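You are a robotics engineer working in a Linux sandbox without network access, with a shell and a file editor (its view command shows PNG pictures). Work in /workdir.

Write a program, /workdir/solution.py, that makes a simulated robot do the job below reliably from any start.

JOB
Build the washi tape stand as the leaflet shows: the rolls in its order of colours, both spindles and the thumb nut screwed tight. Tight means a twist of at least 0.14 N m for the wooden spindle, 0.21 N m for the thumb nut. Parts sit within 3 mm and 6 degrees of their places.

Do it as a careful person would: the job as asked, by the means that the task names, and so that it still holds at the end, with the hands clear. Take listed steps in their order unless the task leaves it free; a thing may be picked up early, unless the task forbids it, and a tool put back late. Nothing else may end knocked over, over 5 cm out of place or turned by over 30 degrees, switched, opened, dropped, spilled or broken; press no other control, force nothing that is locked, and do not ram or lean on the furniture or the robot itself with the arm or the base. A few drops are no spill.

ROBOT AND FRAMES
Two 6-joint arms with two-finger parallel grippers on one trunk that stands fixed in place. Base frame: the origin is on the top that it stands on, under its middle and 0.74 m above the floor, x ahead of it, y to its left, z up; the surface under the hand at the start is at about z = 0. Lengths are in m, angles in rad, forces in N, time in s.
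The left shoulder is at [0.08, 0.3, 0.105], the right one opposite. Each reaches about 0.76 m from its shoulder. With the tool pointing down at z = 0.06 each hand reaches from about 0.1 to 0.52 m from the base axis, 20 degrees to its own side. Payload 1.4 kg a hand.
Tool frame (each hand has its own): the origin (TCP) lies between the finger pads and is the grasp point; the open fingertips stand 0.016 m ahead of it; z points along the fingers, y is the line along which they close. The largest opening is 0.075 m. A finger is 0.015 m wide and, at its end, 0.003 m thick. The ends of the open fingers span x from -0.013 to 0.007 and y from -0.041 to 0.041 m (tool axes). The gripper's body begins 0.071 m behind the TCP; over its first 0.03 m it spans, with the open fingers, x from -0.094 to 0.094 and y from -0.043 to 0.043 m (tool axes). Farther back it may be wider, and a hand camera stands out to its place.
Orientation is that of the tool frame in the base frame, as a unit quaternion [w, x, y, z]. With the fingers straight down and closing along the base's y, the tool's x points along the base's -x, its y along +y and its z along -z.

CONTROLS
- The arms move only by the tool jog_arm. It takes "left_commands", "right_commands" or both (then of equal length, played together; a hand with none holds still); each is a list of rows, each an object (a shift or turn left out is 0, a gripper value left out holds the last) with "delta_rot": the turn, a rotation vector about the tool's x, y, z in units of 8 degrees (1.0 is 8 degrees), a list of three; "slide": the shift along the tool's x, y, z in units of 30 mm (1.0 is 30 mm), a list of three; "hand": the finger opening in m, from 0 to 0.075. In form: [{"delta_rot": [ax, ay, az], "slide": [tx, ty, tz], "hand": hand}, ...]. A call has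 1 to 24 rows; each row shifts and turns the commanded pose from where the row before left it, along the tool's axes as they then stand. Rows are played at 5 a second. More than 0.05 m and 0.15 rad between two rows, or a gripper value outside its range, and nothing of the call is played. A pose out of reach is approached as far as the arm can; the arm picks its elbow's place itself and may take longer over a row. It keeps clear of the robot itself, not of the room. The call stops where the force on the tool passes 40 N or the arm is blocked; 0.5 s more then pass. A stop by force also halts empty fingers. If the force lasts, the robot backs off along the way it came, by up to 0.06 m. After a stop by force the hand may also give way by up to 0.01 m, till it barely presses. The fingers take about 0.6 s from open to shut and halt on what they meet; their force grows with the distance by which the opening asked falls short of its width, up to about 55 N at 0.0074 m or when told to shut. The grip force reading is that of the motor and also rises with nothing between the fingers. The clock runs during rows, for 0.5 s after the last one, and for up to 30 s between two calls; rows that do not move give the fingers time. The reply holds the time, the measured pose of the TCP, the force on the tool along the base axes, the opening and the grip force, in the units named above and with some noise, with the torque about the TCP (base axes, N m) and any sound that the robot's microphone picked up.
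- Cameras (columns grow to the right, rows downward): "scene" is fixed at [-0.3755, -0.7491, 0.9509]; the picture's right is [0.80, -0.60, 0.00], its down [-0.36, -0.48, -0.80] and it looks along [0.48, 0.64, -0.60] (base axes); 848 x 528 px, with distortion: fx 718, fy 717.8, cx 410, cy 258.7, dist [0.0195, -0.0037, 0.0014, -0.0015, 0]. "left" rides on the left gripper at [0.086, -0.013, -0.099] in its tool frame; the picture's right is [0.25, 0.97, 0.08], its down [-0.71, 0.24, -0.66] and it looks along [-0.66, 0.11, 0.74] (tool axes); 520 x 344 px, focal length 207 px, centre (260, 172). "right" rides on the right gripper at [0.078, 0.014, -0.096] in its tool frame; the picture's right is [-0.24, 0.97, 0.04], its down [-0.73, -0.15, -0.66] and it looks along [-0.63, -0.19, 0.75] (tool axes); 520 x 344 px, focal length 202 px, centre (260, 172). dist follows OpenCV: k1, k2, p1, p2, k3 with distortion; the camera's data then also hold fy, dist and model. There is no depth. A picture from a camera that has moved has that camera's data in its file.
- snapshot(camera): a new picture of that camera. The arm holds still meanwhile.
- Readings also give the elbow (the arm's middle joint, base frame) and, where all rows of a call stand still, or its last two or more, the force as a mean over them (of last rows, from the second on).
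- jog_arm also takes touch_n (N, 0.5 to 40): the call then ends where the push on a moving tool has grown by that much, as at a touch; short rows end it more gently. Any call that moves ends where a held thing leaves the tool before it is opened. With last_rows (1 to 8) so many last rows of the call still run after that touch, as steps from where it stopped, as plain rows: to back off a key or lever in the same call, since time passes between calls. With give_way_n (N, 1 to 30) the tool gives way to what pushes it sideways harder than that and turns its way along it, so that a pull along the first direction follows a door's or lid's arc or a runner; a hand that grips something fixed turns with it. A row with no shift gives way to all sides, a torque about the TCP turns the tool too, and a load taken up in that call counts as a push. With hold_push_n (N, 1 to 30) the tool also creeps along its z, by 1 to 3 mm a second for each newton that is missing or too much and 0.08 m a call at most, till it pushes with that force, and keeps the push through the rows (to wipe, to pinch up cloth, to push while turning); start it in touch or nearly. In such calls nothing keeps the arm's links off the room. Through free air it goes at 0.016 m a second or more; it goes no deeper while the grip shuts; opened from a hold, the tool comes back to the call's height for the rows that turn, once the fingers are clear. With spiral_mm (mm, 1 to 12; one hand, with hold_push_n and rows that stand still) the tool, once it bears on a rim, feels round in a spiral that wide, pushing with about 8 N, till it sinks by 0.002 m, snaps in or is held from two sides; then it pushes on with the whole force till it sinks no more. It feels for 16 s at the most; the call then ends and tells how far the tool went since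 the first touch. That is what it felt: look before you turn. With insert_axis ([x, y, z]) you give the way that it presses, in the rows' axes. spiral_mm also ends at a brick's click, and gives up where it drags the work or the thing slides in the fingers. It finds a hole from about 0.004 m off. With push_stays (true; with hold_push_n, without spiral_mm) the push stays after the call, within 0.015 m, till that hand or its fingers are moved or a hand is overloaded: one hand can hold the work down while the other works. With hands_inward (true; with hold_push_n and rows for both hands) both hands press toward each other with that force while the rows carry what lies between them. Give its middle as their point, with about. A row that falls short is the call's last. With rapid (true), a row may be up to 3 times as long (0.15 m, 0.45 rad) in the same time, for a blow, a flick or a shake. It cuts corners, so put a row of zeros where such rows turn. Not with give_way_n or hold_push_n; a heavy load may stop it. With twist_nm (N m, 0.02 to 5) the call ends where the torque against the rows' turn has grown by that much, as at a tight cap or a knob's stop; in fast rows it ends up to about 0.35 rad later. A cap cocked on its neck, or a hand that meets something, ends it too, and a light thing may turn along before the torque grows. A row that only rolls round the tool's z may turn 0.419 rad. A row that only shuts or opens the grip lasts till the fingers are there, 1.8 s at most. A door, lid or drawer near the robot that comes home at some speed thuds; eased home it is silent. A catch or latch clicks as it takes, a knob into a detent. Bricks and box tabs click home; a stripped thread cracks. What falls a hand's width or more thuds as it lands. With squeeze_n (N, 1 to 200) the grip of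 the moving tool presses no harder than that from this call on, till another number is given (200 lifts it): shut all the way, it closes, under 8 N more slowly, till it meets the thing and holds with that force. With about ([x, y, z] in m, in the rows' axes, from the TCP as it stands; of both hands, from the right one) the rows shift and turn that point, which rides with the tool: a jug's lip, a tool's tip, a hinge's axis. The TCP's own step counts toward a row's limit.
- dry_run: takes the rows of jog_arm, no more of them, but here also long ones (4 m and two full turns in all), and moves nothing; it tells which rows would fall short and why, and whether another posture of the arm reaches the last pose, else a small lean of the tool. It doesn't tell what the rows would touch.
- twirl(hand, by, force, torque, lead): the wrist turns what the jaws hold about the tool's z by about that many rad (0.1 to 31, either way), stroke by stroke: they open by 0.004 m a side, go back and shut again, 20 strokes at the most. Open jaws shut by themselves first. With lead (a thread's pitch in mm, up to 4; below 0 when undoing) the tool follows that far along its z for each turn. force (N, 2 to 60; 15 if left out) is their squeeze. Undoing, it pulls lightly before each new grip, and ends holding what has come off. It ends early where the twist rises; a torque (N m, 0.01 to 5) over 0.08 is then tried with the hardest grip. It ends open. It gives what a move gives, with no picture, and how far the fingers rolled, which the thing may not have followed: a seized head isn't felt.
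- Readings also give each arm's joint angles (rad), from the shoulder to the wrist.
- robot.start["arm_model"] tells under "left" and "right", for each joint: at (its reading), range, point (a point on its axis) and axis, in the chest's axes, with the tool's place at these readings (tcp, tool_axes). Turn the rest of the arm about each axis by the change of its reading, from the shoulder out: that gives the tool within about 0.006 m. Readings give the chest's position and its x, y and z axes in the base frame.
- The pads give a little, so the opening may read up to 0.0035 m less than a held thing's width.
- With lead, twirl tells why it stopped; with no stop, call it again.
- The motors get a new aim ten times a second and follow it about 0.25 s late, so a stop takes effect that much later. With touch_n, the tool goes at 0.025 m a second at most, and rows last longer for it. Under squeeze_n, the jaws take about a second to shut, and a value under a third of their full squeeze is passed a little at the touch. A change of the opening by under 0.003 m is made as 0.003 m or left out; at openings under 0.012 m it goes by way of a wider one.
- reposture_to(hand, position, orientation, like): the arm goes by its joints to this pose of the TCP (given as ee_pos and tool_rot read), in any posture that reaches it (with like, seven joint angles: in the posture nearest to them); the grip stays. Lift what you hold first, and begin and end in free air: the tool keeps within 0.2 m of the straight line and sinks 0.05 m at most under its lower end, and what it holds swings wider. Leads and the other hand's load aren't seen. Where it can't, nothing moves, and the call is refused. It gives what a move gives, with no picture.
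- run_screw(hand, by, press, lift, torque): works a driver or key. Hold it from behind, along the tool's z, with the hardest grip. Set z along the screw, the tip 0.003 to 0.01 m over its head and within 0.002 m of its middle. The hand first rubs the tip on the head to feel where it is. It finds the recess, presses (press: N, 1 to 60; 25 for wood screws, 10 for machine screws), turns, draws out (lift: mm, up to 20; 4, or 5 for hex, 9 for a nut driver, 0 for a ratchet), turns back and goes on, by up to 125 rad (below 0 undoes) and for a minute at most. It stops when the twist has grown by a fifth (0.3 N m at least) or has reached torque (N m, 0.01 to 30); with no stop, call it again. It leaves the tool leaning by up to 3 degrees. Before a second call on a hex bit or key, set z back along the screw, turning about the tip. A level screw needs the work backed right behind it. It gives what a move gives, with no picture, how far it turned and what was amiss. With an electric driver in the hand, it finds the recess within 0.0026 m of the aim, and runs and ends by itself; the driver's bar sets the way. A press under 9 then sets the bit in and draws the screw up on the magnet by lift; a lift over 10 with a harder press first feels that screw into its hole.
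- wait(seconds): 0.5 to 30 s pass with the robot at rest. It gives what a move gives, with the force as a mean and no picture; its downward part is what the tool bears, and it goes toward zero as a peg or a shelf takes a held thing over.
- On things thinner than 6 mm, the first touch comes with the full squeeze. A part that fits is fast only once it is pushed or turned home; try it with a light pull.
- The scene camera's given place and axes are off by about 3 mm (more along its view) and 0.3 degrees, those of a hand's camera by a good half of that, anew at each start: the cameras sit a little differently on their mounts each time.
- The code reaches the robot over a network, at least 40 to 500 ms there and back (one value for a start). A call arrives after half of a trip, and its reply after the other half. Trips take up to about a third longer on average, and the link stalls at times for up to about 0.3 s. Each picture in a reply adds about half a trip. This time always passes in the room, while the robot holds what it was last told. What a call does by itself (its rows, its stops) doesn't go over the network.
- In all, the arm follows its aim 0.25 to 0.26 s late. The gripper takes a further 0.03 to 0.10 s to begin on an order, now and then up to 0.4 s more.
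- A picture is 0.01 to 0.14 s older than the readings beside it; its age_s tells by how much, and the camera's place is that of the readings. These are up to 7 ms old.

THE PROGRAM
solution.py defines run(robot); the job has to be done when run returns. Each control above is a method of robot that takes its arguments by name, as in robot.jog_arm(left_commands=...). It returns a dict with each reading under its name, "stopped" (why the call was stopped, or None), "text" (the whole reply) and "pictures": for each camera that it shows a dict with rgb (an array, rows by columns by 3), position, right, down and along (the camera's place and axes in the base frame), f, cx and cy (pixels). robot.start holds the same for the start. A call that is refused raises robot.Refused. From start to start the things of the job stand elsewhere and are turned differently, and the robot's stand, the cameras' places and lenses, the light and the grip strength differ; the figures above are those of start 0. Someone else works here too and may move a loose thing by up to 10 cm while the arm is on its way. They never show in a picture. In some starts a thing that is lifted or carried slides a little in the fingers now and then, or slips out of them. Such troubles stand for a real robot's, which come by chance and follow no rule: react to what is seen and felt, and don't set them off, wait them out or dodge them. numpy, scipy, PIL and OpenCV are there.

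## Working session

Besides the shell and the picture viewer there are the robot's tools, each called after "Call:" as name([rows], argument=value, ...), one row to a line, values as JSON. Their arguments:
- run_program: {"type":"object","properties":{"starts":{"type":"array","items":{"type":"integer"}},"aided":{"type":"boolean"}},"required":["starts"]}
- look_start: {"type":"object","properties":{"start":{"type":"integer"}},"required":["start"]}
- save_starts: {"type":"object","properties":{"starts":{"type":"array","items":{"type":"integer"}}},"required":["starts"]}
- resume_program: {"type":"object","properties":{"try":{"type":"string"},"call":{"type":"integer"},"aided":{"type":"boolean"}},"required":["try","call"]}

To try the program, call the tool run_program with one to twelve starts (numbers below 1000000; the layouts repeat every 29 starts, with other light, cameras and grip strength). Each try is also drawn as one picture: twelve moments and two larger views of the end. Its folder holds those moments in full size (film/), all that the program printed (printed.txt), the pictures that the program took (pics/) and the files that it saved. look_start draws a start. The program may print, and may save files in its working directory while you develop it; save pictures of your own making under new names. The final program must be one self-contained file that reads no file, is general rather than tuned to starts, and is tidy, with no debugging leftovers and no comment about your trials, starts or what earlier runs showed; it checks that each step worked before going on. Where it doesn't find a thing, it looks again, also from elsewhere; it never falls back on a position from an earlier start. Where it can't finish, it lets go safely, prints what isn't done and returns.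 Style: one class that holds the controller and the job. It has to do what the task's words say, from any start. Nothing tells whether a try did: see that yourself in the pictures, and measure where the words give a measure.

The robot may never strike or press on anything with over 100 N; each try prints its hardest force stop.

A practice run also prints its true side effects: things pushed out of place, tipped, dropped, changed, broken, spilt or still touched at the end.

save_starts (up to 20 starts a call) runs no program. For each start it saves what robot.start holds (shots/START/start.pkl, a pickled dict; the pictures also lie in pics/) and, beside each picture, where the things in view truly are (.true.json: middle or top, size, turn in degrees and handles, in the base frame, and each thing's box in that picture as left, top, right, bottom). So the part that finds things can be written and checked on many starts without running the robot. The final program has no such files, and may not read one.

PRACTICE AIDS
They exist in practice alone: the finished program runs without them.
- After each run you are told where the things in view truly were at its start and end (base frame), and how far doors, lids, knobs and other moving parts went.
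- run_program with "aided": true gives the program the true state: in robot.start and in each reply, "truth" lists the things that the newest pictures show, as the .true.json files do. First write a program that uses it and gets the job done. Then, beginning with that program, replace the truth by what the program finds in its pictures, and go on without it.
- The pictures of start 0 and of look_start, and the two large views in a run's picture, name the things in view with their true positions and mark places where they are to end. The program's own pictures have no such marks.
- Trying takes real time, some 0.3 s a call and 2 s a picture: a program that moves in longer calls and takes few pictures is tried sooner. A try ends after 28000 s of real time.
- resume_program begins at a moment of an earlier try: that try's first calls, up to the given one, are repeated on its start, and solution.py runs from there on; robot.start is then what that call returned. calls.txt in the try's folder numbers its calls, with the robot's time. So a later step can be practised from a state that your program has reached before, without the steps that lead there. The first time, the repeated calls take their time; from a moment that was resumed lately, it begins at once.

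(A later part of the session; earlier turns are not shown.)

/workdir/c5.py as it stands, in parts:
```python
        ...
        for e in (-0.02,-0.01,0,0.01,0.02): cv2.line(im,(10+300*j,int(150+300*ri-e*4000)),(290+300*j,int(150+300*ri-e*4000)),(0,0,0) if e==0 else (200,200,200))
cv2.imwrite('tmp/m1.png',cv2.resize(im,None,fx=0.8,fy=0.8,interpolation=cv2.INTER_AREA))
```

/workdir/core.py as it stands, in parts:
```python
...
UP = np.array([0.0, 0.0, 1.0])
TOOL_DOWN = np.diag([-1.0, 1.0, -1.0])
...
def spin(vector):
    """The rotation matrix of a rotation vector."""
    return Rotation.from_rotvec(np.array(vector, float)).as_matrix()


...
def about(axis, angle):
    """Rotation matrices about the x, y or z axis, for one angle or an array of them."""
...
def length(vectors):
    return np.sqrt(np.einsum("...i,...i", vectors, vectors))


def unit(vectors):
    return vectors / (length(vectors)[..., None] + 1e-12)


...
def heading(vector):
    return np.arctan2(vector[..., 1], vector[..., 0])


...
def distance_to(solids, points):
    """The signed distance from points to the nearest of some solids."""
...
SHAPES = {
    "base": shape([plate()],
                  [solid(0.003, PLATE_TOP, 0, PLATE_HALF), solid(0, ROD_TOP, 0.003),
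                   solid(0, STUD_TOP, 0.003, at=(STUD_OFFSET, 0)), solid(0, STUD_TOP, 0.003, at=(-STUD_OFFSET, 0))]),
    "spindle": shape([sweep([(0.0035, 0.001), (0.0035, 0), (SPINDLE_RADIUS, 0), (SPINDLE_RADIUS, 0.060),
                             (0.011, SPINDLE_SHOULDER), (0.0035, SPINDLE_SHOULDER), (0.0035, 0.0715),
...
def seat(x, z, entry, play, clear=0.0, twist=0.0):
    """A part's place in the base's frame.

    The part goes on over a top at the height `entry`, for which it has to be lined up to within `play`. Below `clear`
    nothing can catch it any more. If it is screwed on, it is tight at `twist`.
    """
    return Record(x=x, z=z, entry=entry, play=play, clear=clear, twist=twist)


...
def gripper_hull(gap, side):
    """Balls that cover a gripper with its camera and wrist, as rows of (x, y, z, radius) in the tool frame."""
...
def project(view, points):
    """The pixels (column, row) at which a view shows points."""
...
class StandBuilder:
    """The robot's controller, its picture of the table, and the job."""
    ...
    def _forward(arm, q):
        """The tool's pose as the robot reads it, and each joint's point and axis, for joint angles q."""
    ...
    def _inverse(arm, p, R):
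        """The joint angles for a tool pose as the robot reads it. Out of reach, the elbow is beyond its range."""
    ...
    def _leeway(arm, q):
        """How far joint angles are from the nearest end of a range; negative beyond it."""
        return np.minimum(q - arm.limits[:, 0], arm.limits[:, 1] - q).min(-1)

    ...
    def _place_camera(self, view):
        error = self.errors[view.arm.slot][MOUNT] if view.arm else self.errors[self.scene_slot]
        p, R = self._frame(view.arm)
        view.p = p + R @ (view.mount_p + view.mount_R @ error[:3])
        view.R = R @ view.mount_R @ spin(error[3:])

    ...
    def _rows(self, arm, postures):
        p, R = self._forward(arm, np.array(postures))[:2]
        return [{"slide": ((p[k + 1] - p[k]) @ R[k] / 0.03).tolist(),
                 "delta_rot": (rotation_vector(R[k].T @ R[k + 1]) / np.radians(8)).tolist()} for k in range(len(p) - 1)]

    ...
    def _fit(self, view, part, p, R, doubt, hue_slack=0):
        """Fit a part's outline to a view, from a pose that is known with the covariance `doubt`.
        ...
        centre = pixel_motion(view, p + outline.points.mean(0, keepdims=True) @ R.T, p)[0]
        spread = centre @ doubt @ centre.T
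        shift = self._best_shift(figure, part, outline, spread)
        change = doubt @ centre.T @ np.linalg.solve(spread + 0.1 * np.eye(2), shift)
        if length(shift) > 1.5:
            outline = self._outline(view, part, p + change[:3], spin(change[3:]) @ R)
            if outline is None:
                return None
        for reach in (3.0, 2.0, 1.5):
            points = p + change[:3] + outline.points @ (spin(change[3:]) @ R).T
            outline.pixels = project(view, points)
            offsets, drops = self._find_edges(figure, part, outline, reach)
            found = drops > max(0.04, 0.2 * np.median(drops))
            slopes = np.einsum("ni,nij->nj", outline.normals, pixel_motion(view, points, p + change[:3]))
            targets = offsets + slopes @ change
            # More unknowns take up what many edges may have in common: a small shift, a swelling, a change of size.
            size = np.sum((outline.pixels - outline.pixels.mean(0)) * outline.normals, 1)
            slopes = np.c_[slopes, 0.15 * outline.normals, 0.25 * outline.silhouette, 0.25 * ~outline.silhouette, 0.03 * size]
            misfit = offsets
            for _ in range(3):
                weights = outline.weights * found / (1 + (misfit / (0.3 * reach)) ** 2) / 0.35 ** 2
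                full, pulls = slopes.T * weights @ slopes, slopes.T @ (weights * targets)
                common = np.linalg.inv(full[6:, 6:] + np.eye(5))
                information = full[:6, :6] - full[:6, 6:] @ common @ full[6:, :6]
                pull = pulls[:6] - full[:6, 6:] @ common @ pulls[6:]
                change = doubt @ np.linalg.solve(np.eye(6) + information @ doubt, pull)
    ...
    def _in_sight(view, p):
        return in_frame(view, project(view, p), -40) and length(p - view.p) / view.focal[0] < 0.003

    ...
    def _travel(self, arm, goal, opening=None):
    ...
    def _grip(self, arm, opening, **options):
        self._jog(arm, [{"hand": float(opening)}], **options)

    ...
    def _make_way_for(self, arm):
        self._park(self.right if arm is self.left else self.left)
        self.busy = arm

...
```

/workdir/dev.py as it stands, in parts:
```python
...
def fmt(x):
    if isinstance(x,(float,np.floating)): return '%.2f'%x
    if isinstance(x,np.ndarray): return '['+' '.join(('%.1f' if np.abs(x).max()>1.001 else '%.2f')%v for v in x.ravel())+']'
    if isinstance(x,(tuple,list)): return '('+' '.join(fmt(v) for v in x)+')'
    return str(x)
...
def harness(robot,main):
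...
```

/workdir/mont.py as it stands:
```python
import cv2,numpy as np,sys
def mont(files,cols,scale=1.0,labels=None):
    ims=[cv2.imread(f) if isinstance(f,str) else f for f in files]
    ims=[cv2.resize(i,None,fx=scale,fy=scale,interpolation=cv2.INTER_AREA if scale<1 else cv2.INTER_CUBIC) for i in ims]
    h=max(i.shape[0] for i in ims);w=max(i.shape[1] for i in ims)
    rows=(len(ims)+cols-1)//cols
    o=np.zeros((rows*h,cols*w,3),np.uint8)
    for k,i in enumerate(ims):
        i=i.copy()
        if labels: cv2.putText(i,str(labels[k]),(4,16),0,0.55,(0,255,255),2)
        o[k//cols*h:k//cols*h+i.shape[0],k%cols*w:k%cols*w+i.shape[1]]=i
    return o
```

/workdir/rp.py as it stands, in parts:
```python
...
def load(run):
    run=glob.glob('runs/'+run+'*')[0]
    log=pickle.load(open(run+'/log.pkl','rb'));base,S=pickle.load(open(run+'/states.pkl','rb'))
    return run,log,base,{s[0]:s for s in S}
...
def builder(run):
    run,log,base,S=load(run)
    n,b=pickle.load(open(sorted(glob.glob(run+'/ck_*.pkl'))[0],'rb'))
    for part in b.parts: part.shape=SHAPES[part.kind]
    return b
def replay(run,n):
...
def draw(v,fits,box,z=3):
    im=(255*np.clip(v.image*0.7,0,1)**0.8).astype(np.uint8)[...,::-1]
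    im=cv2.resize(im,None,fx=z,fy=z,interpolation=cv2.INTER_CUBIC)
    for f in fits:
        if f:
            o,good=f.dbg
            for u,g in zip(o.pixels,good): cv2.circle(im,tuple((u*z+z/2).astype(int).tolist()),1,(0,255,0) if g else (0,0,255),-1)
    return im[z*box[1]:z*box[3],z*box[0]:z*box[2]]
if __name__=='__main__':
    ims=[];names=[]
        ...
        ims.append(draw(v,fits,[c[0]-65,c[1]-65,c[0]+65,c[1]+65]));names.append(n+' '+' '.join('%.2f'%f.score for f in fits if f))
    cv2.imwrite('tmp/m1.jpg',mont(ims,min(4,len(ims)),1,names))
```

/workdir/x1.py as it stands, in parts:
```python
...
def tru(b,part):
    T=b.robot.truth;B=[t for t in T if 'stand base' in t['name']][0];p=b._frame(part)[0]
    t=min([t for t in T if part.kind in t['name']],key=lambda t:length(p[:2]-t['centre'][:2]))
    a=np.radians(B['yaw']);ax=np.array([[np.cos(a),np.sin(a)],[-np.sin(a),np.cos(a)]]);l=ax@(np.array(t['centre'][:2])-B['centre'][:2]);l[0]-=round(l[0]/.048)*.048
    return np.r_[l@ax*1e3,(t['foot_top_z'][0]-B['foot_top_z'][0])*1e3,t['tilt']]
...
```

```bash
cd /workdir && python3 - <<'E'
import glob,re,numpy as np
for d in sorted(glob.glob('runs/02[0135]*')):
    last=None;o=[];n=0
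    try: L=open(d+'/out.txt').readlines()
    except: continue
    for l in L:
        if 'STEP' in l: step=l.split('STEP ')[1][:3]
        if ' plan ' in l: tilt=float(l.split('tilt ')[1].split()[0])
        m=re.search(r'seized \S+ \[([^]]*)\]',l)
        if m: last=np.array(m[1].split(),float)
        m=re.search(r'^#(\d+).*held (\S+) \[([^]]*)\] \[([^]]*)\]',l)
        if m and last is not None:
            v=np.array(m[3].split(),float);dt=float(m[4].split()[0])-57.3*np.sin(np.radians(tilt));n+=1
            if np.linalg.norm(v-last)>2.6 or abs(dt)>5: o.append('%s#%s t%d d(%.1f %.1f) r%.0f s%s'%(step,m[1],tilt,*(v-last)[[0,2]],dt,m[2]))
            if m[2]!='None' and float(m[2])>.6: last=None
    print(d[5:],n,'; '.join(o))
E
```

```text
020_start125 15 pur#463 t0 d(2.3 -2.2) r-1 s0.82
020_start131 15 thu#590 t0 d(0.1 2.7) r0 s0.92
020_start133 15 
020_start138 4 lef#58 t45 d(-0.1 2.8) r0 s0.89; lef#92 t-21 d(2.2 3.4) r-0 s0.77
021_start145 0 
021_start147 0 
021_start149 0 
021_start150 19 lef#56 t45 d(-0.9 3.6) r-0 s0.83; pin#528 t-21 d(3.2 -3.2) r0 s0.88
021_start153 15 blu#427 t0 d(-1.9 1.6) r-2 s0.84
021_start158 17 ora#461 t-14 d(0.9 -3.0) r-2 s0.85
021_start161 17 kee#580 t-7 d(2.8 -1.3) r-0 s0.66
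021_start163 17 ora#396 t-21 d(2.5 -0.9) r-1 s0.94; blu#417 t-14 d(2.9 -3.9) r-1 s0.94; thu#632 t-7 d(-2.0 2.0) r1 s0.89
021_start164 17 lef#64 t90 d(-2.7 -0.3) r-0 s0.88
021_start165 0 
021_start167 0 
021_start169 17 
023_start145 16 pur#605 t7 d(-1.8 2.1) r-1 s0.92
023_start147 15 
023_start148 16 rig#234 t60 d(1.5 -3.6) r-1 s0.81
023_start149 2 
023_start153 18 
023_start165 16 
023_start167 17 
023_start169 18 kee#548 t0 d(-0.3 -2.6) r-1 s0.92
025_start180 21 rig#361 t45 d(-1.5 2.9) r-0 s0.69; rig#376 t-7 d(1.5 2.8) r2 s0.86
025_start184 15 lef#45 t60 d(0.3 2.8) r-0 s0.90
025_start185 3 
025_start186 18 lef#90 t45 d(2.6 -1.3) r-2 s0.84
025_start188 13 lef#46 t-90 d(1.5 -2.8) r0 s0.88; red#328 t-14 d(1.4 -2.5) r1 s0.80
025_start195 17 pur#481 t-14 d(2.1 -2.4) r-2 s0.88
025_start197 16 
025_start199 17 
```

```bash
cd /workdir && export OMP_NUM_THREADS=1 OPENBLAS_NUM_THREADS=1 && cat > de3.py <<'E'
"""held part's error along the viewing ray at first line-up, with the seized pose and with the pose after the looks"""
import pickle,glob,sys,re,collections
from dev import *
G=collections.defaultdict(list)
for d in sorted(sum((glob.glob('runs/'+x+'*') for x in sys.argv[1].split()),[])):
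    try: log=pickle.load(open(d+'/log.pkl','rb'));base,S=pickle.load(open(d+'/states.pkl','rb'));S={s[0]:s for s in S}
    except Exception: continue
    last=None;done=set()
    for l in open(d+'/out.txt'):
        m=re.match(r'#(\d+) \S+ +(.*)',l)
        if not m: continue
        if 'STEP' in l: step=m[2][8:]
        if m[2].startswith('seized'): seized=np.array(m[2].split('[')[1].split(']')[0].split(),float)
        if m[2].startswith('look'): last=int(m[1]);ll=m[2]
        if m[2].startswith('lined') and step not in done:
            done.add(step);s=S[last];T=log[last-base][2]['truth'];E={}
            for name in (step,'base'):
                p,R=s[4][name];kind=name.split()[-1];key=name.split()[0]+' dotty' if kind=='roll' else kind
                L=[t for t in T if key in t['name']]
                if not L: continue
                c=p+R@[0,0,{'base':.0508}.get(kind,SHAPES[kind].height/2)]
                t=min(L,key=lambda t:length(c-t['centre']));E[name]=(c,c-t['centre'])
            if len(E)<2: continue
            h=E[step];ray=unit(h[0]-s[1]);e=(h[1]-E['base'][1])*1e3;u=unit(ray*[1,1,0])
            dd=np.array(ll.split('held')[1].split('[')[1].split(']')[0].split(),float)-seized
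            G[step.split()[-1]].append([e@ray,e@ray-dd@[-.62,0,.78],e@u,e@np.cross(UP,u),e[2]])
for k,v in G.items(): v=np.array(v);print(k,len(v),'ray after/seized, u, side, z: mean',v.mean(0).round(1),'sd',v.std(0).round(1),'max',np.abs(v).max(0).round(1))
E
python3 de3.py '020 021 023 025'
```

```text
spindle 51 ray after/seized, u, side, z: mean [ 0.  -0.1  0.4 -0.1  0.3] sd [1.4 1.2 1.1 0.6 1.1] max [5.  3.3 4.4 1.6 3.2]
tube 24 ray after/seized, u, side, z: mean [-0.4 -0.1  0.5  0.1  1.2] sd [1.2 1.  0.8 0.4 1. ] max [2.6 2.8 2.2 1.  3.1]
roll 187 ray after/seized, u, side, z: mean [-0.6 -0.3  0.2  0.   1. ] sd [1.1 1.1 0.9 0.5 0.8] max [4.6 4.3 3.5 1.6 3.6]
bar 21 ray after/seized, u, side, z: mean [-2.  -0.6 -0.5 -0.2  2.2] sd [1.4 1.  0.9 0.4 1.3] max [3.5 2.4 2.6 1.1 4.9]
nut 21 ray after/seized, u, side, z: mean [-0.2 -0.4  0.3 -0.2  0.6] sd [1.  1.2 0.5 0.4 1. ] max [2.3 2.9 1.5 0.9 2.7]
```

```bash
cd /workdir && export OMP_NUM_THREADS=1 OPENBLAS_NUM_THREADS=1 && cat > bf.py <<'E'
"""base fits at line-ups: error of the seat against the truth, with the held part and near rolls as gauge"""
from rp import *
import re,inspect,textwrap
src=textwrap.dedent(inspect.getsource(StandBuilder._fit))
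def variant(*subs):
    s=src
    for a,c in subs: assert a in s;s=s.replace(a,c)
    ns=dict(vars(core));exec(s,ns);return ns['_fit']
V={'now':(variant(),.001),'now2':(variant(),.002),'s005':(variant(('0.03 * size','0.005 * size')),.001),'s005,2':(variant(('0.03 * size','0.005 * size')),.002),
   's005,2,r':(variant(('0.03 * size','0.005 * size'),('(3.0, 2.0, 1.5)','(4.0, 3.0, 2.0, 1.5)')),.002)}
E={k:[] for k in V};E['log']=[];rng=np.random.default_rng(0);names=[]
for d in sorted(glob.glob('runs/02[135]*')):
    try: _,log,base,S=load(d[5:])
    except Exception: continue
    L=[]
    for l in open(d+'/out.txt'):
        if 'STEP' in l: step=l.split('STEP ')[1].strip();new=True
        if ' look ' in l: last=int(l[1:].split()[0])
        if 'lined up' in l and new and 'spindle' in step: L.append((last,step));new=False
    for n,step in L:
        b,v,sc=replay(d[5:],n);T=log[n-base][2]['truth'];part=[p for p in b.parts if p.name==step][0]
        tb=[t for t in T if 'stand base' in t['name']][0];a=np.radians(tb['yaw']);ax=np.array([np.cos(a),np.sin(a),0]);ax*=np.sign(ax@b.base.R[:,0])
        seat_t=np.array(tb['centre'])+part.seat.x*ax;G=[]
        for p in b.parts:
            if p.kind=='roll' and sc.get(p.name,0)>.6:
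                t=[t for t in T if p.colour+' dotty' in t['name']]
                if t: G.append((p.p-t[0]['centre'],1/length(p.p-seat_t)**2))
        if len(G)<2: continue
        ref=sum(a*w for a,w in G)/sum(w for a,w in G);u=unit((seat_t-v.p)*[1,1,0]);M=np.array([u,np.cross(UP,u)])
        err=lambda p,R:M@(p+R[:,0]*part.seat.x-seat_t-ref)*1e3
        E['log'].append([np.r_[err(b.base.p,b.base.R),sc.get('base',0)]]*4);names.append(d[-3:]+':%d'%n)
        for k,(f,s) in V.items():
            o=[]
            for dp in ([1,0],[-1,0],[0,1],[0,-1]):
                fit=f(b,v,b.base,b.base.p+.0018*(dp@M),b.base.R,np.diag([s,s,.0007,.003,.003,10*s])**2);o.append(np.r_[err(fit.p,fit.R),fit.score])
            E[k].append(o)
for k,e in E.items():
    e=np.array(e);print(k,len(e),'mean',e.mean((0,1)),'sd',e.std((0,1)),'start-dependence',e.std(1).mean(0),'worst',[(names[i],e[i].mean(0).round(1).tolist()) for i in np.argsort(-length(e.mean(1)[:,:2]))[:3]])
E
python3 bf.py
```

```text
now 43 mean [-0.24 -0.15  0.95] sd [0.83 0.77 0.04] start-dependence [0.16 0.06 0.  ] worst [('163:75', [-3.2, 0.7, 0.8]), ('167:410', [1.6, -2.0, 0.9]), ('148:105', [-2.0, -1.2, 0.9])]
now2 43 mean [-0.25 -0.14  0.94] sd [0.83 0.8  0.04] start-dependence [0.06 0.03 0.  ] worst [('163:75', [-3.3, 0.7, 0.8]), ('167:410', [1.6, -2.0, 0.9]), ('148:105', [-2.1, -1.2, 0.9])]
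s005 43 mean [-0.23 -0.16  0.95] sd [0.74 0.76 0.04] start-dependence [0.13 0.05 0.  ] worst [('167:410', [1.5, -2.0, 0.9]), ('163:75', [-2.3, 0.3, 0.8]), ('148:105', [-1.8, -1.3, 0.9])]
s005,2 43 mean [-0.23 -0.15  0.94] sd [0.73 0.79 0.04] start-dependence [0.06 0.03 0.  ] worst [('167:410', [1.4, -1.9, 0.9]), ('163:75', [-2.2, 0.3, 0.8]), ('148:105', [-1.8, -1.4, 0.9])]
s005,2,r 43 mean [-0.24 -0.15  0.95] sd [0.72 0.77 0.04] start-dependence [0.06 0.02 0.  ] worst [('167:410', [1.4, -1.9, 0.9]), ('148:105', [-1.8, -1.3, 0.9]), ('163:75', [-2.1, 0.3, 0.8])]
log 43 mean [-0.26 -0.1   0.95] sd [0.81 0.78 0.04] start-dependence [0. 0. 0.] worst [('163:75', [-2.9, 0.5, 0.8]), ('167:410', [1.6, -2.1, 0.9]), ('148:105', [-2.1, -1.2, 0.9])]
```

```bash
cd /workdir && export OMP_NUM_THREADS=1 OPENBLAS_NUM_THREADS=1 && cat > t1.py <<'E'
from rp import *
ims=[]
for run,n,box in (('023_start148',105,[60,20,350,200]),('021_start163',75,[110,10,400,190])):
    b,v,sc=replay(run,n);f=b._fit(v,b.base,b.base.p,b.base.R,np.diag([.002,.002,.0007,.003,.003,.02])**2)
    im=draw(v,[f],[0,0,520,344])
    a=np.linspace(0,6.28,12)
    for x,z in ((0,ROD_TOP),(0,PLATE_TOP),(.048,STUD_TOP),(-.048,STUD_TOP)):
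        for u in project(v,f.p+np.c_[x+.003*np.cos(a),.003*np.sin(a),0*a+z]@f.R.T): cv2.circle(im,tuple((u*3+1.5).astype(int).tolist()),1,(255,255,0),-1)
    ims.append(im[3*box[1]:3*box[3],3*box[0]:3*box[2]]);print([t for t in load(run)[1][n][2]['truth'] if 'stand base' in t['name']],v.focal,f.p,f.R[:,2])
cv2.imwrite('tmp/m1.jpg',np.hstack(ims))
E
python3 t1.py
```

```text
[{'name': 'iron stand base', 'centre': [0.315, 0.083, 0.047], 'size': [0.16, 0.07, 0.102], 'yaw': -72.0, 'tilt': 0, 'foot_top_z': [-0.003, 0.098]}] [204.9 204.9] [ 0.31  0.08 -0.  ] [ 0. -0.  1.]
[{'name': 'iron stand base', 'centre': [0.394, 0.044, 0.05], 'size': [0.16, 0.07, 0.102], 'yaw': -78.0, 'tilt': 0, 'foot_top_z': [0.0, 0.101]}] [205.8 205.8] [0.39 0.05 0.  ] [-0.01 -0.01  1.  ]
```

View /workdir/tmp/m1.jpg

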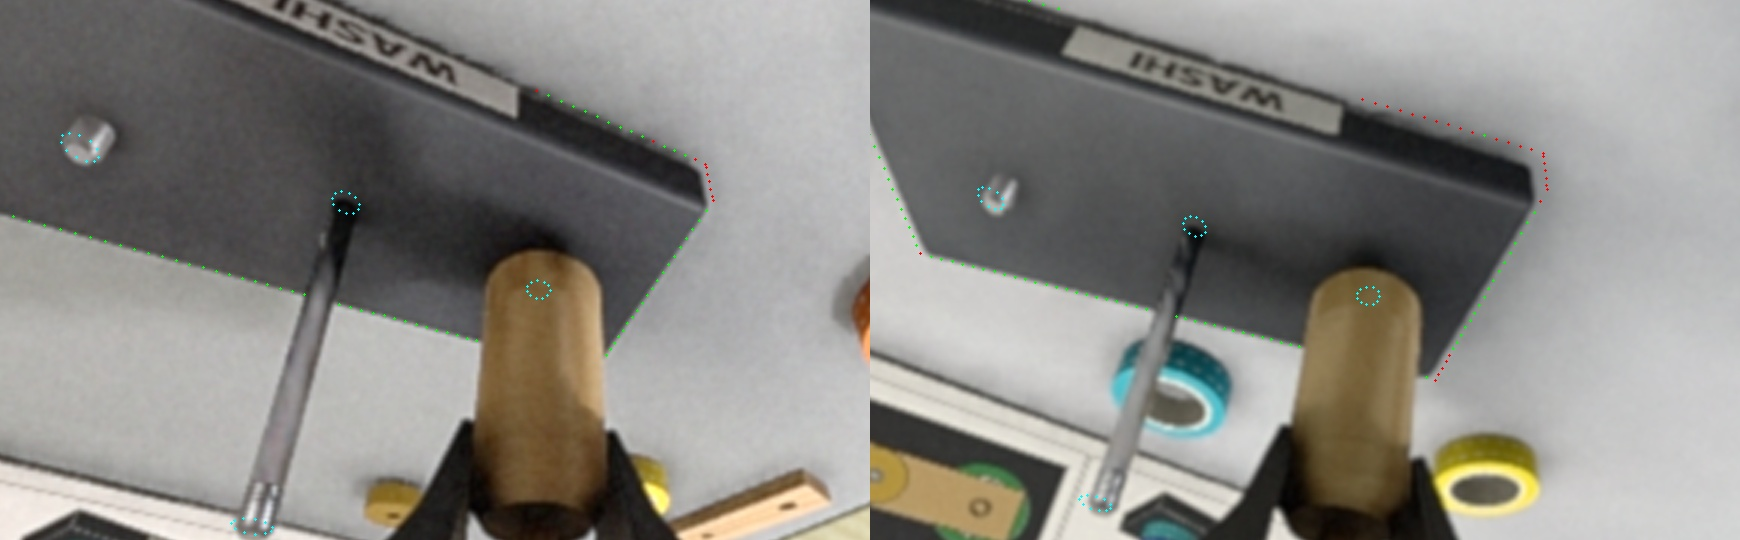

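```bash
cd /workdir && export OMP_NUM_THREADS=1 OPENBLAS_NUM_THREADS=1 && cat > t2.py <<'E'
from rp import *
A=[]
for d in sorted(glob.glob('runs/'+sys.argv[1]+'*')):
    C=sorted(glob.glob(d+'/ck_*.pkl'),key=lambda s:int(s.split('ck_')[1][:-4]))
    if len(C)<5: continue
    o=[]
    for c in C[0],C[-1]:
        n,b=pickle.load(open(c,'rb'));o.append(b.errors[b.left.slot][MOUNT][:3]*1e3)
    sd=np.sqrt(np.diag(b.covariance))[b.left.slot][MOUNT][:3]*1e3;A.append(b.errors[b.left.slot]*1e3)
    print(d[-3:],fmt(o[0]),fmt(o[1]),end=' | ')
print('\nsd',sd,'\nmean',np.mean(A,0).round(1),'\nspread',np.std(A,0).round(1))
E
python3 t2.py '02[135]'
```

```text
150 [3.8 1.5 -1.6] [3.3 -0.3 -0.6] | 153 [1.3 2.1 -1.4] [0.8 -0.1 -1.5] | 158 [-1.0 1.6 -0.4] [-0.3 2.2 -1.4] | 161 [-0.1 2.5 1.6] [0.02 0.82 0.23] | 163 [0.2 2.9 -0.5] [-0.0 -0.1 2.1] | 164 [2.6 0.5 -1.8] [2.9 0.4 -1.6] | 169 [0.9 0.6 -3.2] [1.0 1.2 -2.8] | 145 [0.2 -0.6 -6.0] [-0.1 0.0 -6.3] | 147 [-0.3 1.5 -0.1] [1.0 0.6 1.0] | 148 [1.6 1.0 2.9] [1.4 0.0 4.1] | 153 [1.3 1.8 -1.4] [1.2 0.3 -2.0] | 165 [1.4 0.8 -2.4] [1.1 0.5 -2.1] | 167 [1.1 1.4 2.9] [2.1 0.5 3.4] | 169 [0.9 0.3 -3.2] [1.1 1.0 -2.8] | 180 [0.3 1.3 -3.2] [0.5 0.9 -3.2] | 184 [2.0 1.6 -4.4] [2.5 -0.6 -3.1] | 186 [-1.2 -1.4 -0.8] [-2.1 -0.6 -0.8] | 188 [-0.71 0.05 0.92] [-0.66 0.57 0.73] | 195 [0.7 -0.6 -1.7] [0.1 0.2 -5.5] | 197 [0.2 2.8 1.9] [0.7 1.9 1.9] | 199 [-0.9 1.1 -0.4] [-2.1 -0.0 -1.4] | 
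sd [0.29 0.25 0.24] 
mean [  1.5   7.3  -2.6   8.5   3.9  17.2   2.2   0.6   5.3   0.9 -12.3   0.3   0.7   0.4  -1.    0.1  -1.2   0.4   0.    0.3   1.3   6.5  19.   -0.1  -0.3   0.   -0.1  -1.4   0.    0.1] 
spread [ 5.3  5.8 10.2 44.8 28.7 45.4  9.8  4.   3.3  2.8  5.7  5.2  1.4  0.7  2.6  2.2  2.1  2.3  0.   0.2  1.3  2.2  5.9  0.5  0.7  0.2  0.2  0.9  0.9  0.4]
```

```bash
cd /workdir && export OMP_NUM_THREADS=1 OPENBLAS_NUM_THREADS=1 && cat > t3.py <<'E'
"""true camera poses and focal length from the true places of loose rolls"""
from rp import *
from scipy.optimize import least_squares
for run in sys.argv[1].split():
    _,log,base,S=load(run);O=[]
    for n in list(S)[:60]:
        if 'left' not in log[n-base][2]['pictures']: continue
        b,v,sc=replay(run,n);T=log[n-base][2]['truth'];X=[];U=[];B=[]
        for p in b.parts:
            if p.kind=='roll' and sc.get(p.name,0)>.75:
                t=[t for t in T if p.colour+' dotty' in t['name']];f=b._fit(v,p,p.p,p.R,np.diag([.002,.002,.0001,.001,.001,.001])**2)
                if t and f and f.share>.8: X.append(t[0]['centre']);U.append(project(v,f.p+.0075*UP));B.append(p.p+.0075*UP-X[-1])
        if len(X)>=4 and all(length(o[1].p-v.p)>.01 for o in O): O.append((n,Record(p=v.p,R=v.R,focal=v.focal,centre=v.centre),np.array(X),np.array(U),np.mean(B,0)))
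    def res(x):
        return np.concatenate([(project(Record(p=v.p-g+v.R@x[4+6*i:7+6*i],R=v.R@spin(x[7+6*i:10+6*i]),dist=[x[3],0,0,0,0],focal=v.focal*(1+x[0]),centre=v.centre+x[1:3]),X)-U).ravel() for i,(n,v,X,U,g) in enumerate(O)])
    s=least_squares(res,np.zeros(4+6*len(O)),loss='soft_l1',f_scale=.5,x_scale='jac');sd=np.sqrt(np.diag(np.linalg.inv(s.jac.T@s.jac)))[:4]*.4
    print(run[-3:],len(O),'f%%, cx, cy, k1%%',s.x[:4]*[100,1,1,100],'+-',sd*[100,1,1,100],'rms',s.fun.std().round(2),'cam err mean',s.x[4:].reshape(-1,6)[:,:3].mean(0)*1e3)
E
python3 t3.py '023_start145 023_start148 023_start167 025_start195 023_start147 021_start163 023_start169 025_start184 025_start197'
```

```text
Traceback (most recent call last):
  File "/workdir/t3.py", line 16, in <module>
    s=least_squares(res,np.zeros(4+6*len(O)),loss='soft_l1',f_scale=.5,x_scale='jac');sd=np.sqrt(np.diag(np.linalg.inv(s.jac.T@s.jac)))[:4]*.4
  File "/workdir/t3.py", line 15, in res
    return np.concatenate([(project(Record(p=v.p-g+v.R@x[4+6*i:7+6*i],R=v.R@spin(x[7+6*i:10+6*i]),dist=[x[3],0,0,0,0],focal=v.focal*(1+x[0]),centre=v.centre+x[1:3]),X)-U).ravel() for i,(n,v,X,U,g) in enumerate(O)])
           ~~~~~~~~~~~~~~^^^^^^^^^^^^^^^^^^^^^^^^^^^^^^^^^^^^^^^^^^^^^^^^^^^^^^^^^^^^^^^^^^^^^^^^^^^^^^^^^^^^^^^^^^^^^^^^^^^^^^^^^^^^^^^^^^^^^^^^^^^^^^^^^^^^^^^^^^^^^^^^^^^^^^^^^^^^^^^^^^^^^^^^^^^^^^^^^^^^^^^^^^^^^
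ValueError: need at least one array to concatenate
```

```bash
cd /workdir && export OMP_NUM_THREADS=1 OPENBLAS_NUM_THREADS=1 && python3 - <<'E'
s=open('t3.py').read()
s=s.replace("for run in sys.argv[1].split():","for run,cam in [(r,c) for r in sys.argv[1].split() for c in ('left','right')]:")
s=s.replace("for n in list(S)[:60]:","S0=S[min(S)]\n    for n in range(1,330):")
s=s.replace("if 'left' not in log[n-base][2]['pictures']: continue","if cam not in log[n-base][2]['pictures']: continue\n        sv=n not in S or S[n] is S0\n        if sv and n>min(k for k in S if S[k][0]==k): continue\n        if sv: S[n]=S0")
s=s.replace("X=[];U=[];B=[]","X=[];U=[];B=[]\n        if sv: b._place_camera(v)")
s=s.replace("and sc.get(p.name,0)>.75","and b._in_sight(v,p.p) and p.p[2]<.004").replace("f.share>.8","f.share>.8 and f.score>.75").replace("    def res","    if len(O)<3: continue\n    def res").replace("print(run[-3:],","print(run[-3:],cam[0],fmt(b.errors[b.arms[cam].slot][MOUNT][:3]*1e3),")
open('t3.py','w').write(s)
E
python3 t3.py '023_start145 023_start148 023_start167 025_start195 021_start163 025_start184'; grep -h "plan.*spindle" runs/023_start1{45,48,67}/out.txt | cut -c1-50
```

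```text
145 l [0.1 -0.3 -5.3] 3 f%%, cx, cy, k1%% [-0.24 -0.26 -1.48  0.14] +- [3.16 2.12 7.35 0.44] rms 0.1 cam err mean [-1.24 -0.34  1.19]
148 l [1.1 0.7 4.2] 6 f%%, cx, cy, k1%% [-0.94  0.05 -1.92  0.14] +- [1.18 1.01 2.89 0.44] rms 0.11 cam err mean [ 0.69 -1.11  3.35]
195 l [0.5 -0.6 -1.9] 7 f%%, cx, cy, k1%% [-3.88  1.35 -5.04  0.41] +- [4.04 1.23 7.31 0.3 ] rms 0.1 cam err mean [-0.59 -0.54 11.65]
163 r [0.4 1.7 -0.2] 3 f%%, cx, cy, k1%% [-0.42 -0.98 -3.06  0.31] +- [4.39 3.72 6.14 1.26] rms 0.08 cam err mean [1.98 0.82 4.49]
184 l [2.1 -0.4 -2.8] 11 f%%, cx, cy, k1%% [-0.51  0.02  1.69 -0.38] +- [1.41 0.53 2.64 0.31] rms 0.12 cam err mean [0.58 0.34 1.01]
#28 52s plan left spindle left cost 10.56 1.25 3.1
#45 103s plan left spindle right cost 7.47 0.27 3.
#67 140s plan left spindle left cost 3.37 0.22 3.1
#199 380s plan right spindle right cost 7.66 1.70 
#215 413s plan right spindle left cost 2.78 0.23 2
#32 74s plan left spindle right cost 9.02 1.22 3.5
#56 116s plan left spindle left cost 11.66 1.65 3.
#75 145s plan left spindle left cost 8.52 0.31 3.4
#92 162s plan left spindle left cost 4.06 0.27 3.5
#220 385s plan right spindle right cost 8.38 1.17 
#238 411s plan right spindle left cost 2.45 0.22 2
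#32 70s plan left spindle left cost 13.11 0.72 7.6
#49 92s plan left spindle left cost 8.34 0.21 7.69
#359 488s plan right spindle right cost 10.96 1.21
#377 516s plan right spindle left cost 7.95 0.24 3
#395 544s plan right spindle left cost 3.84 0.22 3
```

```bash
cd /workdir && python3 - <<'E'
import glob,re,numpy as np
E=[];F=[]
for d in sorted(glob.glob('runs/02[0135]*')):
    try: L=[l for l in open(d+'/out.txt') if not l.startswith('TEXT')]
    except: continue
    for i,l in enumerate(L[:-1]):
        m=re.search(r'push -7.00 1 0.00 sunk (\S+) \(.*\) \[([^]]*)\]',l)
        if m and 'push 4.00' in L[i-1]:
            (E if ' screw ' in L[i+1] else F).append((round(-float(m[1]),1),float(m[2].split()[2])))
print('engaged',len(E),sorted(E)[::2],sorted(E)[-4:]);print('free',sorted(F)[:24])
print(np.mean(E,0),np.std(E,0),np.mean(F,0),np.std(F,0))
E
```

```text
engaged 72 [(-0.5, -6.4), (-0.2, -4.5), (-0.1, -5.6), (0.0, -4.0), (0.1, -5.1), (0.1, -4.3), (0.2, -6.8), (0.2, -5.7), (0.3, -9.1), (0.3, -7.4), (0.3, -5.5), (0.3, -3.4), (0.4, -9.3), (0.4, -6.9), (0.4, -5.0), (0.4, -4.7), (0.4, -2.1), (0.5, -7.7), (0.5, -6.2), (0.5, -5.0), (0.6, -7.5), (0.6, -4.9), (0.8, -8.2), (0.8, -6.9), (0.8, -6.1), (0.8, -5.8), (0.8, -4.8), (0.9, -8.9), (0.9, -7.5), (0.9, -6.5), (0.9, -3.4), (1.0, -6.2), (1.3, -10.7), (1.3, -0.9), (1.9, -2.6), (2.3, -6.0)] [(1.9, -2.6), (2.2, -7.0), (2.3, -6.0), (3.0, -2.3)]
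free [(5.1, -1.4), (5.1, 0.1), (5.5, -1.7), (5.7, -1.2), (6.5, -1.0), (6.6, 0.8), (6.8, -1.9), (7.0, -0.3), (7.2, -1.5), (7.2, -0.9), (7.4, -2.0), (7.9, -1.5), (8.1, -0.9), (8.2, 0.2), (8.6, -1.6), (8.7, -1.5), (9.2, -2.4), (9.3, -0.6), (9.6, -1.4), (9.9, -1.1), (10.1, -1.3), (11.0, -0.3), (12.2, -1.9), (12.2, 1.3)]
[ 0.61527778 -5.73888889] [0.58014838 2.11880178] [ 8.55384615 -1.03076923] [2.41521312 0.88263993]
```

```bash
cd /workdir && cat > x3.py <<'E'
import sys,glob,re; sys.path.insert(0,'/workdir')
from dev import *
def main(r):
    b=StandBuilder(r);b.errors[:]=0;rng=np.random.default_rng(int(r.start['left_ee_pos'][0]*1e4));D=[];b.floor=0.1
    for arm in b.arms.values():
      b._make_way_for(arm);turn=about('z',-arm.side*.5)
      for gap in (.075,.042):
        b._travel(arm,b._inverse(arm,arm.origin+turn@[.28,0,.09+gap/10],turn@about('y',-.2)@TOOL_DOWN),gap);b._grip(arm,gap)
        n=0
        while n<420:
            own=n%2;c=arm.origin*[1,1,0]*own;d=about('z',rng.uniform(-2.6,2.6))[:,0];z=.008+.25*rng.random()**2.5
            P=c+z*UP+np.arange(.36,.03,-.0035)[:,None]*d
            az=heading(c+.13*d-arm.origin)
            R=about('z',az)@about('y',-np.clip(rng.normal(0,.45),-.9,1.3))@about('x',rng.normal(0,.25))@about('z',rng.uniform(-2,2))@TOOL_DOWN
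            Q=b._inverse(arm,P,R);ok=b._leeway(arm,Q)>.02
            cl=np.full(len(Q),np.inf);balls=gripper_hull(gap,arm.side);cl=(distance_to(b.fixtures,P[:,None]+balls[:,:3]@R.T)-balls[:,3]).min(1)
            k=np.argmax(cl<.02)
            if k<8 or not ok[k-8:k+1].all() or ((balls[:,:3]@R.T)[:,2]+z-balls[:,3]).min()<-.01: continue
            e=k+1
            while e<min(k+10,len(Q)) and ok[e]: e+=1
            Q=Q[k-8:e];n+=1
            rows=b._rows(arm,[*np.linspace(arm.q,Q[0],8),*Q[1:]])
            t=r._r.dry_run(**{f'{arm.name}_commands':rows})['text'];D.append((arm.name,gap,own,Q,t))
    pickle.dump(D,open('guard.pkl','wb'))
def run(robot): harness(robot,main)
E
cp x3.py solution.py
```

```text
(no output)
```

Call:
run_program(starts=[0,1], aided=true)

```text
start 0: the program ran to its end; ended at 258 s after 1690 calls; force stops 0; side effects: none; picture: runs/028_start0/film.png
truly, at the start (base frame, m): iron stand base middle [0.383, 0.088, 0.051], turned -91.0 degrees; brass tube middle [0.196, 0.02, 0.032], turned -101.0 degrees; red dotty washi roll middle [0.306, -0.12, 0.007], turned -158.0 degrees; orange dotty washi roll middle [0.259, 0.18, 0.007], turned 52.0 degrees; yellow dotty washi roll middle [0.464, -0.144, 0.007], turned -161.0 degrees; green dotty washi roll middle [0.273, 0.089, 0.007], turned -131.0 degrees; teal dotty washi roll middle [0.317, 0.316, 0.007], turned 39.0 degrees; blue dotty washi roll middle [0.185, 0.305, 0.007], turned 26.0 degrees; purple dotty washi roll middle [0.403, -0.208, 0.007], turned -76.0 degrees; pink dotty washi roll middle [0.114, 0.121, 0.007], turned 125.0 degrees; keeper bar middle [0.439, 0.295, 0.005], turned -133.0 degrees; wooden spindle middle [0.469, 0.179, 0.014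], turned -38.0 degrees; wooden spindle middle [0.456, 0.065, 0.014], turned -75.0 degrees; thumb nut middle [0.299, -0.038, 0.007], turned 114.0 degrees; brass press cap middle [0.419, -0.267, 0.006], turned 86.0 degrees; brass press cap middle [0.358, -0.277, 0.006], turned 116.0 degrees
truly, at the end (base frame, m): iron stand base middle [0.383, 0.088, 0.051], turned -91.0 degrees; brass tube middle [0.196, 0.02, 0.032], turned -101.0 degrees; red dotty washi roll middle [0.306, -0.12, 0.007], turned -158.0 degrees; orange dotty washi roll middle [0.259, 0.18, 0.007], turned 52.0 degrees; yellow dotty washi roll middle [0.464, -0.144, 0.007], turned -161.0 degrees; green dotty washi roll middle [0.273, 0.089, 0.007], turned -131.0 degrees; teal dotty washi roll middle [0.317, 0.316, 0.007], turned 39.0 degrees; blue dotty washi roll middle [0.185, 0.305, 0.007], turned 26.0 degrees; purple dotty washi roll middle [0.403, -0.208, 0.007], turned -76.0 degrees; pink dotty washi roll middle [0.114, 0.121, 0.007], turned 125.0 degrees; keeper bar middle [0.439, 0.295, 0.005], turned -133.0 degrees; wooden spindle middle [0.469, 0.179, 0.014], turned -38.0 degrees; wooden spindle middle [0.456, 0.065, 0.014], turned -75.0 degrees; thumb nut middle [0.299, -0.038, 0.007], turned 114.0 degrees; brass press cap middle [0.358, -0.277, 0.006], turned 116.0 degrees; red heart charm middle [0.274, -0.291, 0.004], turned -36.0 degrees

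start 1: the program ran to its end; ended at 346 s after 1690 calls; force stops 0; side effects: none; picture: runs/028_start1/film.png
truly, at the start (base frame, m): iron stand base middle [0.32, 0.066, 0.048], turned 91.0 degrees; brass tube middle [0.149, 0.073, 0.029], turned -87.0 degrees; red dotty washi roll middle [0.393, 0.026, 0.005], turned -64.0 degrees; orange dotty washi roll middle [0.398, -0.173, 0.005], turned 62.0 degrees; yellow dotty washi roll middle [0.171, 0.335, 0.005], turned 148.0 degrees; green dotty washi roll middle [0.15, 0.28, 0.005], turned -25.0 degrees; teal dotty washi roll middle [0.22, 0.143, 0.005], turned -8.0 degrees; blue dotty washi roll middle [0.282, 0.216, 0.005], turned 152.0 degrees; purple dotty washi roll middle [0.324, -0.055, 0.005], turned 96.0 degrees; pink dotty washi roll middle [0.406, 0.128, 0.005], turned 32.0 degrees; keeper bar middle [0.342, 0.43, 0.002], turned 99.0 degrees; wooden spindle middle [0.238, -0.003, 0.011], turned -93.0 degrees; wooden spindle middle [0.155, -0.001, 0.011], turned 58.0 degrees; thumb nut middle [0.133, -0.067, 0.004], turned 150.0 degrees; brass press cap middle [0.337, -0.23, 0.004], turned 107.0 degrees; starry backing board middle [0.398, -0.412, 0.013], turned -73.0 degrees
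truly, at the end (base frame, m): iron stand base middle [0.32, 0.066, 0.048], turned 91.0 degrees; brass tube middle [0.149, 0.073, 0.029], turned -87.0 degrees; red dotty washi roll middle [0.393, 0.026, 0.005], turned -64.0 degrees; orange dotty washi roll middle [0.398, -0.173, 0.005], turned 62.0 degrees; yellow dotty washi roll middle [0.171, 0.335, 0.005], turned 148.0 degrees; green dotty washi roll middle [0.15, 0.28, 0.005], turned -25.0 degrees; teal dotty washi roll middle [0.22, 0.143, 0.005], turned -8.0 degrees; blue dotty washi roll middle [0.282, 0.216, 0.005], turned 152.0 degrees; purple dotty washi roll middle [0.324, -0.055, 0.005], turned 96.0 degrees; pink dotty washi roll middle [0.406, 0.128, 0.005], turned 32.0 degrees; keeper bar middle [0.342, 0.43, 0.002], turned 99.0 degrees; wooden spindle middle [0.238, -0.003, 0.011], turned -93.0 degrees; wooden spindle middle [0.155, -0.001, 0.011], turned 58.0 degrees; thumb nut middle [0.133, -0.067, 0.004], turned 150.0 degrees; brass press cap middle [0.273, -0.165, 0.004], turned 57.0 degrees; brass press cap middle [0.338, -0.156, 0.004], turned 77.0 degrees
```

```bash
cd /workdir && export OMP_NUM_THREADS=1 OPENBLAS_NUM_THREADS=1 && python3 - <<'E'
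import pickle,re,collections,numpy as np
for s in (0,1):
    D=pickle.load(open(f'runs/028_start{s}/guard.pkl','rb'))
    C=collections.Counter();W=collections.Counter()
    for name,gap,own,Q,t in D:
        m=re.search(r'\(row (\d+): ([^;]*);',t)
        C[(own,int(m[1]) if m else 99)]+=1;W[m and m[2]]+=1
    print(sorted(C.items()),W)
for d in D[:4]: print(len(d[3]),d[4][:300])
E
```

```text
[((0, 4), 119), ((0, 5), 116), ((0, 6), 36), ((0, 7), 9), ((0, 11), 1), ((0, 12), 2), ((0, 17), 1), ((0, 19), 1), ((0, 20), 2), ((0, 21), 6), ((0, 22), 12), ((0, 23), 19), ((0, 24), 29), ((0, 99), 487), ((1, 4), 16), ((1, 5), 10), ((1, 7), 23), ((1, 8), 5), ((1, 9), 5), ((1, 10), 4), ((1, 11), 10), ((1, 12), 6), ((1, 13), 19), ((1, 14), 29), ((1, 15), 41), ((1, 16), 60), ((1, 17), 64), ((1, 18), 62), ((1, 19), 87), ((1, 20), 54), ((1, 21), 52), ((1, 22), 47), ((1, 23), 44), ((1, 24), 36), ((1, 99), 166)] Counter({"the arm would meet the robot's body": 932, None: 653, 'the arm would meet the other arm': 95})
[((0, 4), 120), ((0, 5), 123), ((0, 6), 28), ((0, 7), 10), ((0, 17), 1), ((0, 19), 2), ((0, 20), 1), ((0, 21), 5), ((0, 22), 3), ((0, 23), 7), ((0, 24), 17), ((0, 99), 523), ((1, 4), 13), ((1, 5), 8), ((1, 7), 22), ((1, 8), 2), ((1, 9), 6), ((1, 10), 2), ((1, 11), 5), ((1, 12), 11), ((1, 13), 17), ((1, 14), 28), ((1, 15), 52), ((1, 16), 66), ((1, 17), 60), ((1, 18), 46), ((1, 19), 63), ((1, 20), 62), ((1, 21), 53), ((1, 22), 50), ((1, 23), 41), ((1, 24), 49), ((1, 99), 184)] Counter({"the arm would meet the robot's body": 870, None: 707, 'the arm would meet the other arm': 102, 'joint 4 at its end (1 is at the shoulder)': 1})
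18 every row is in reach
18 left hand would fall short: row 23, 24 (row 23: the arm would meet the robot's body; short by 0.004 m and 0.0 rad; no clear posture reaches the last pose from here; it does with the tool turned by [-0.209, 0.419, -0.244] rad about the base axes)
18 every row is in reach
18 left hand would fall short: row 16, 17, 18, 19, 20, 21, 22, 23, 24 (row 16: the arm would meet the robot's body; short by 0.005 m and 0.0 rad; no clear posture reaches the last pose from here)
```

```bash
cd /workdir && export OMP_NUM_THREADS=1 OPENBLAS_NUM_THREADS=1 && cat > gd.py <<'E'
from rp import *
import re
from scipy.optimize import least_squares
b=builder('025_start195')
def data(pat):
    O=[]
    for f in glob.glob('runs/'+pat+'*/guard.pkl'):
        for name,gap,own,Q,t in pickle.load(open(f,'rb')):
            m=re.search(r'\(row (\d+): ([^;]*);',t);arm=b.arms[name]
            if m and (int(m[1])<8 or 'body' not in m[2]): continue
            q=(Q[int(m[1])-7]+Q[int(m[1])-8])/2 if m else Q[-1]
            p,R,P,A=b._forward(arm,q);O.append((own,bool(m),arm.side,gap,q,p,R,arm.origin*[1,1,0],P))
    return Record(**dict(zip('own hit side gap q p R o P'.split(),map(np.array,zip(*O)))))
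def pick(D,m): return Record(**{k:v[m] for k,v in vars(D).items()})
if __name__=='__main__':
    D=data('028');D=pick(D,D.own==1);ims=[]
    def panel(u,v,rng,title):
        im=np.full((400,400,3),255,np.uint8);s=400/rng[2]
        for k in np.arange(-.3,.3,.02):
            c=(200,200,200) if abs(k)>1e-6 else (0,0,255)
            cv2.line(im,(int((k-rng[0])*s),0),(int((k-rng[0])*s),399),c);cv2.line(im,(0,int(399-(k-rng[1])*s)),(399,int(399-(k-rng[1])*s)),c)
        x=((u-rng[0])*s).astype(int);y=(399-(v-rng[1])*s).astype(int);m=(x>=0)&(x<400)&(y>=0)&(y<400);im[y[m],x[m]]=0
        cv2.putText(im,title,(5,15),0,.5,(255,0,0),2);ims.append(im)
    ax=D.o[:,None]+np.linspace(0,.11,111)[:,None]*UP;L=((ax-D.p[:,None])@D.R);L[...,1]*=D.side[:,None];L=L.reshape(-1,3)
    for z in (0,-.03,-.06,-.09,-.12):
        m=np.abs(L[:,2]-z)<.012;panel(L[m,0],L[m,1],(-.2,-.18,.36),'tool xy at z=%.2f'%z)
    m=np.abs(L[:,1])<.025;panel(L[m,0],-L[m,2],(-.2,-.12,.36),'tool x,-z')
    cv2.imwrite('tmp/m1.png',np.vstack([np.hstack(ims[:3]),np.hstack(ims[3:])]))
E
python3 gd.py
```

```text
(no output)
```

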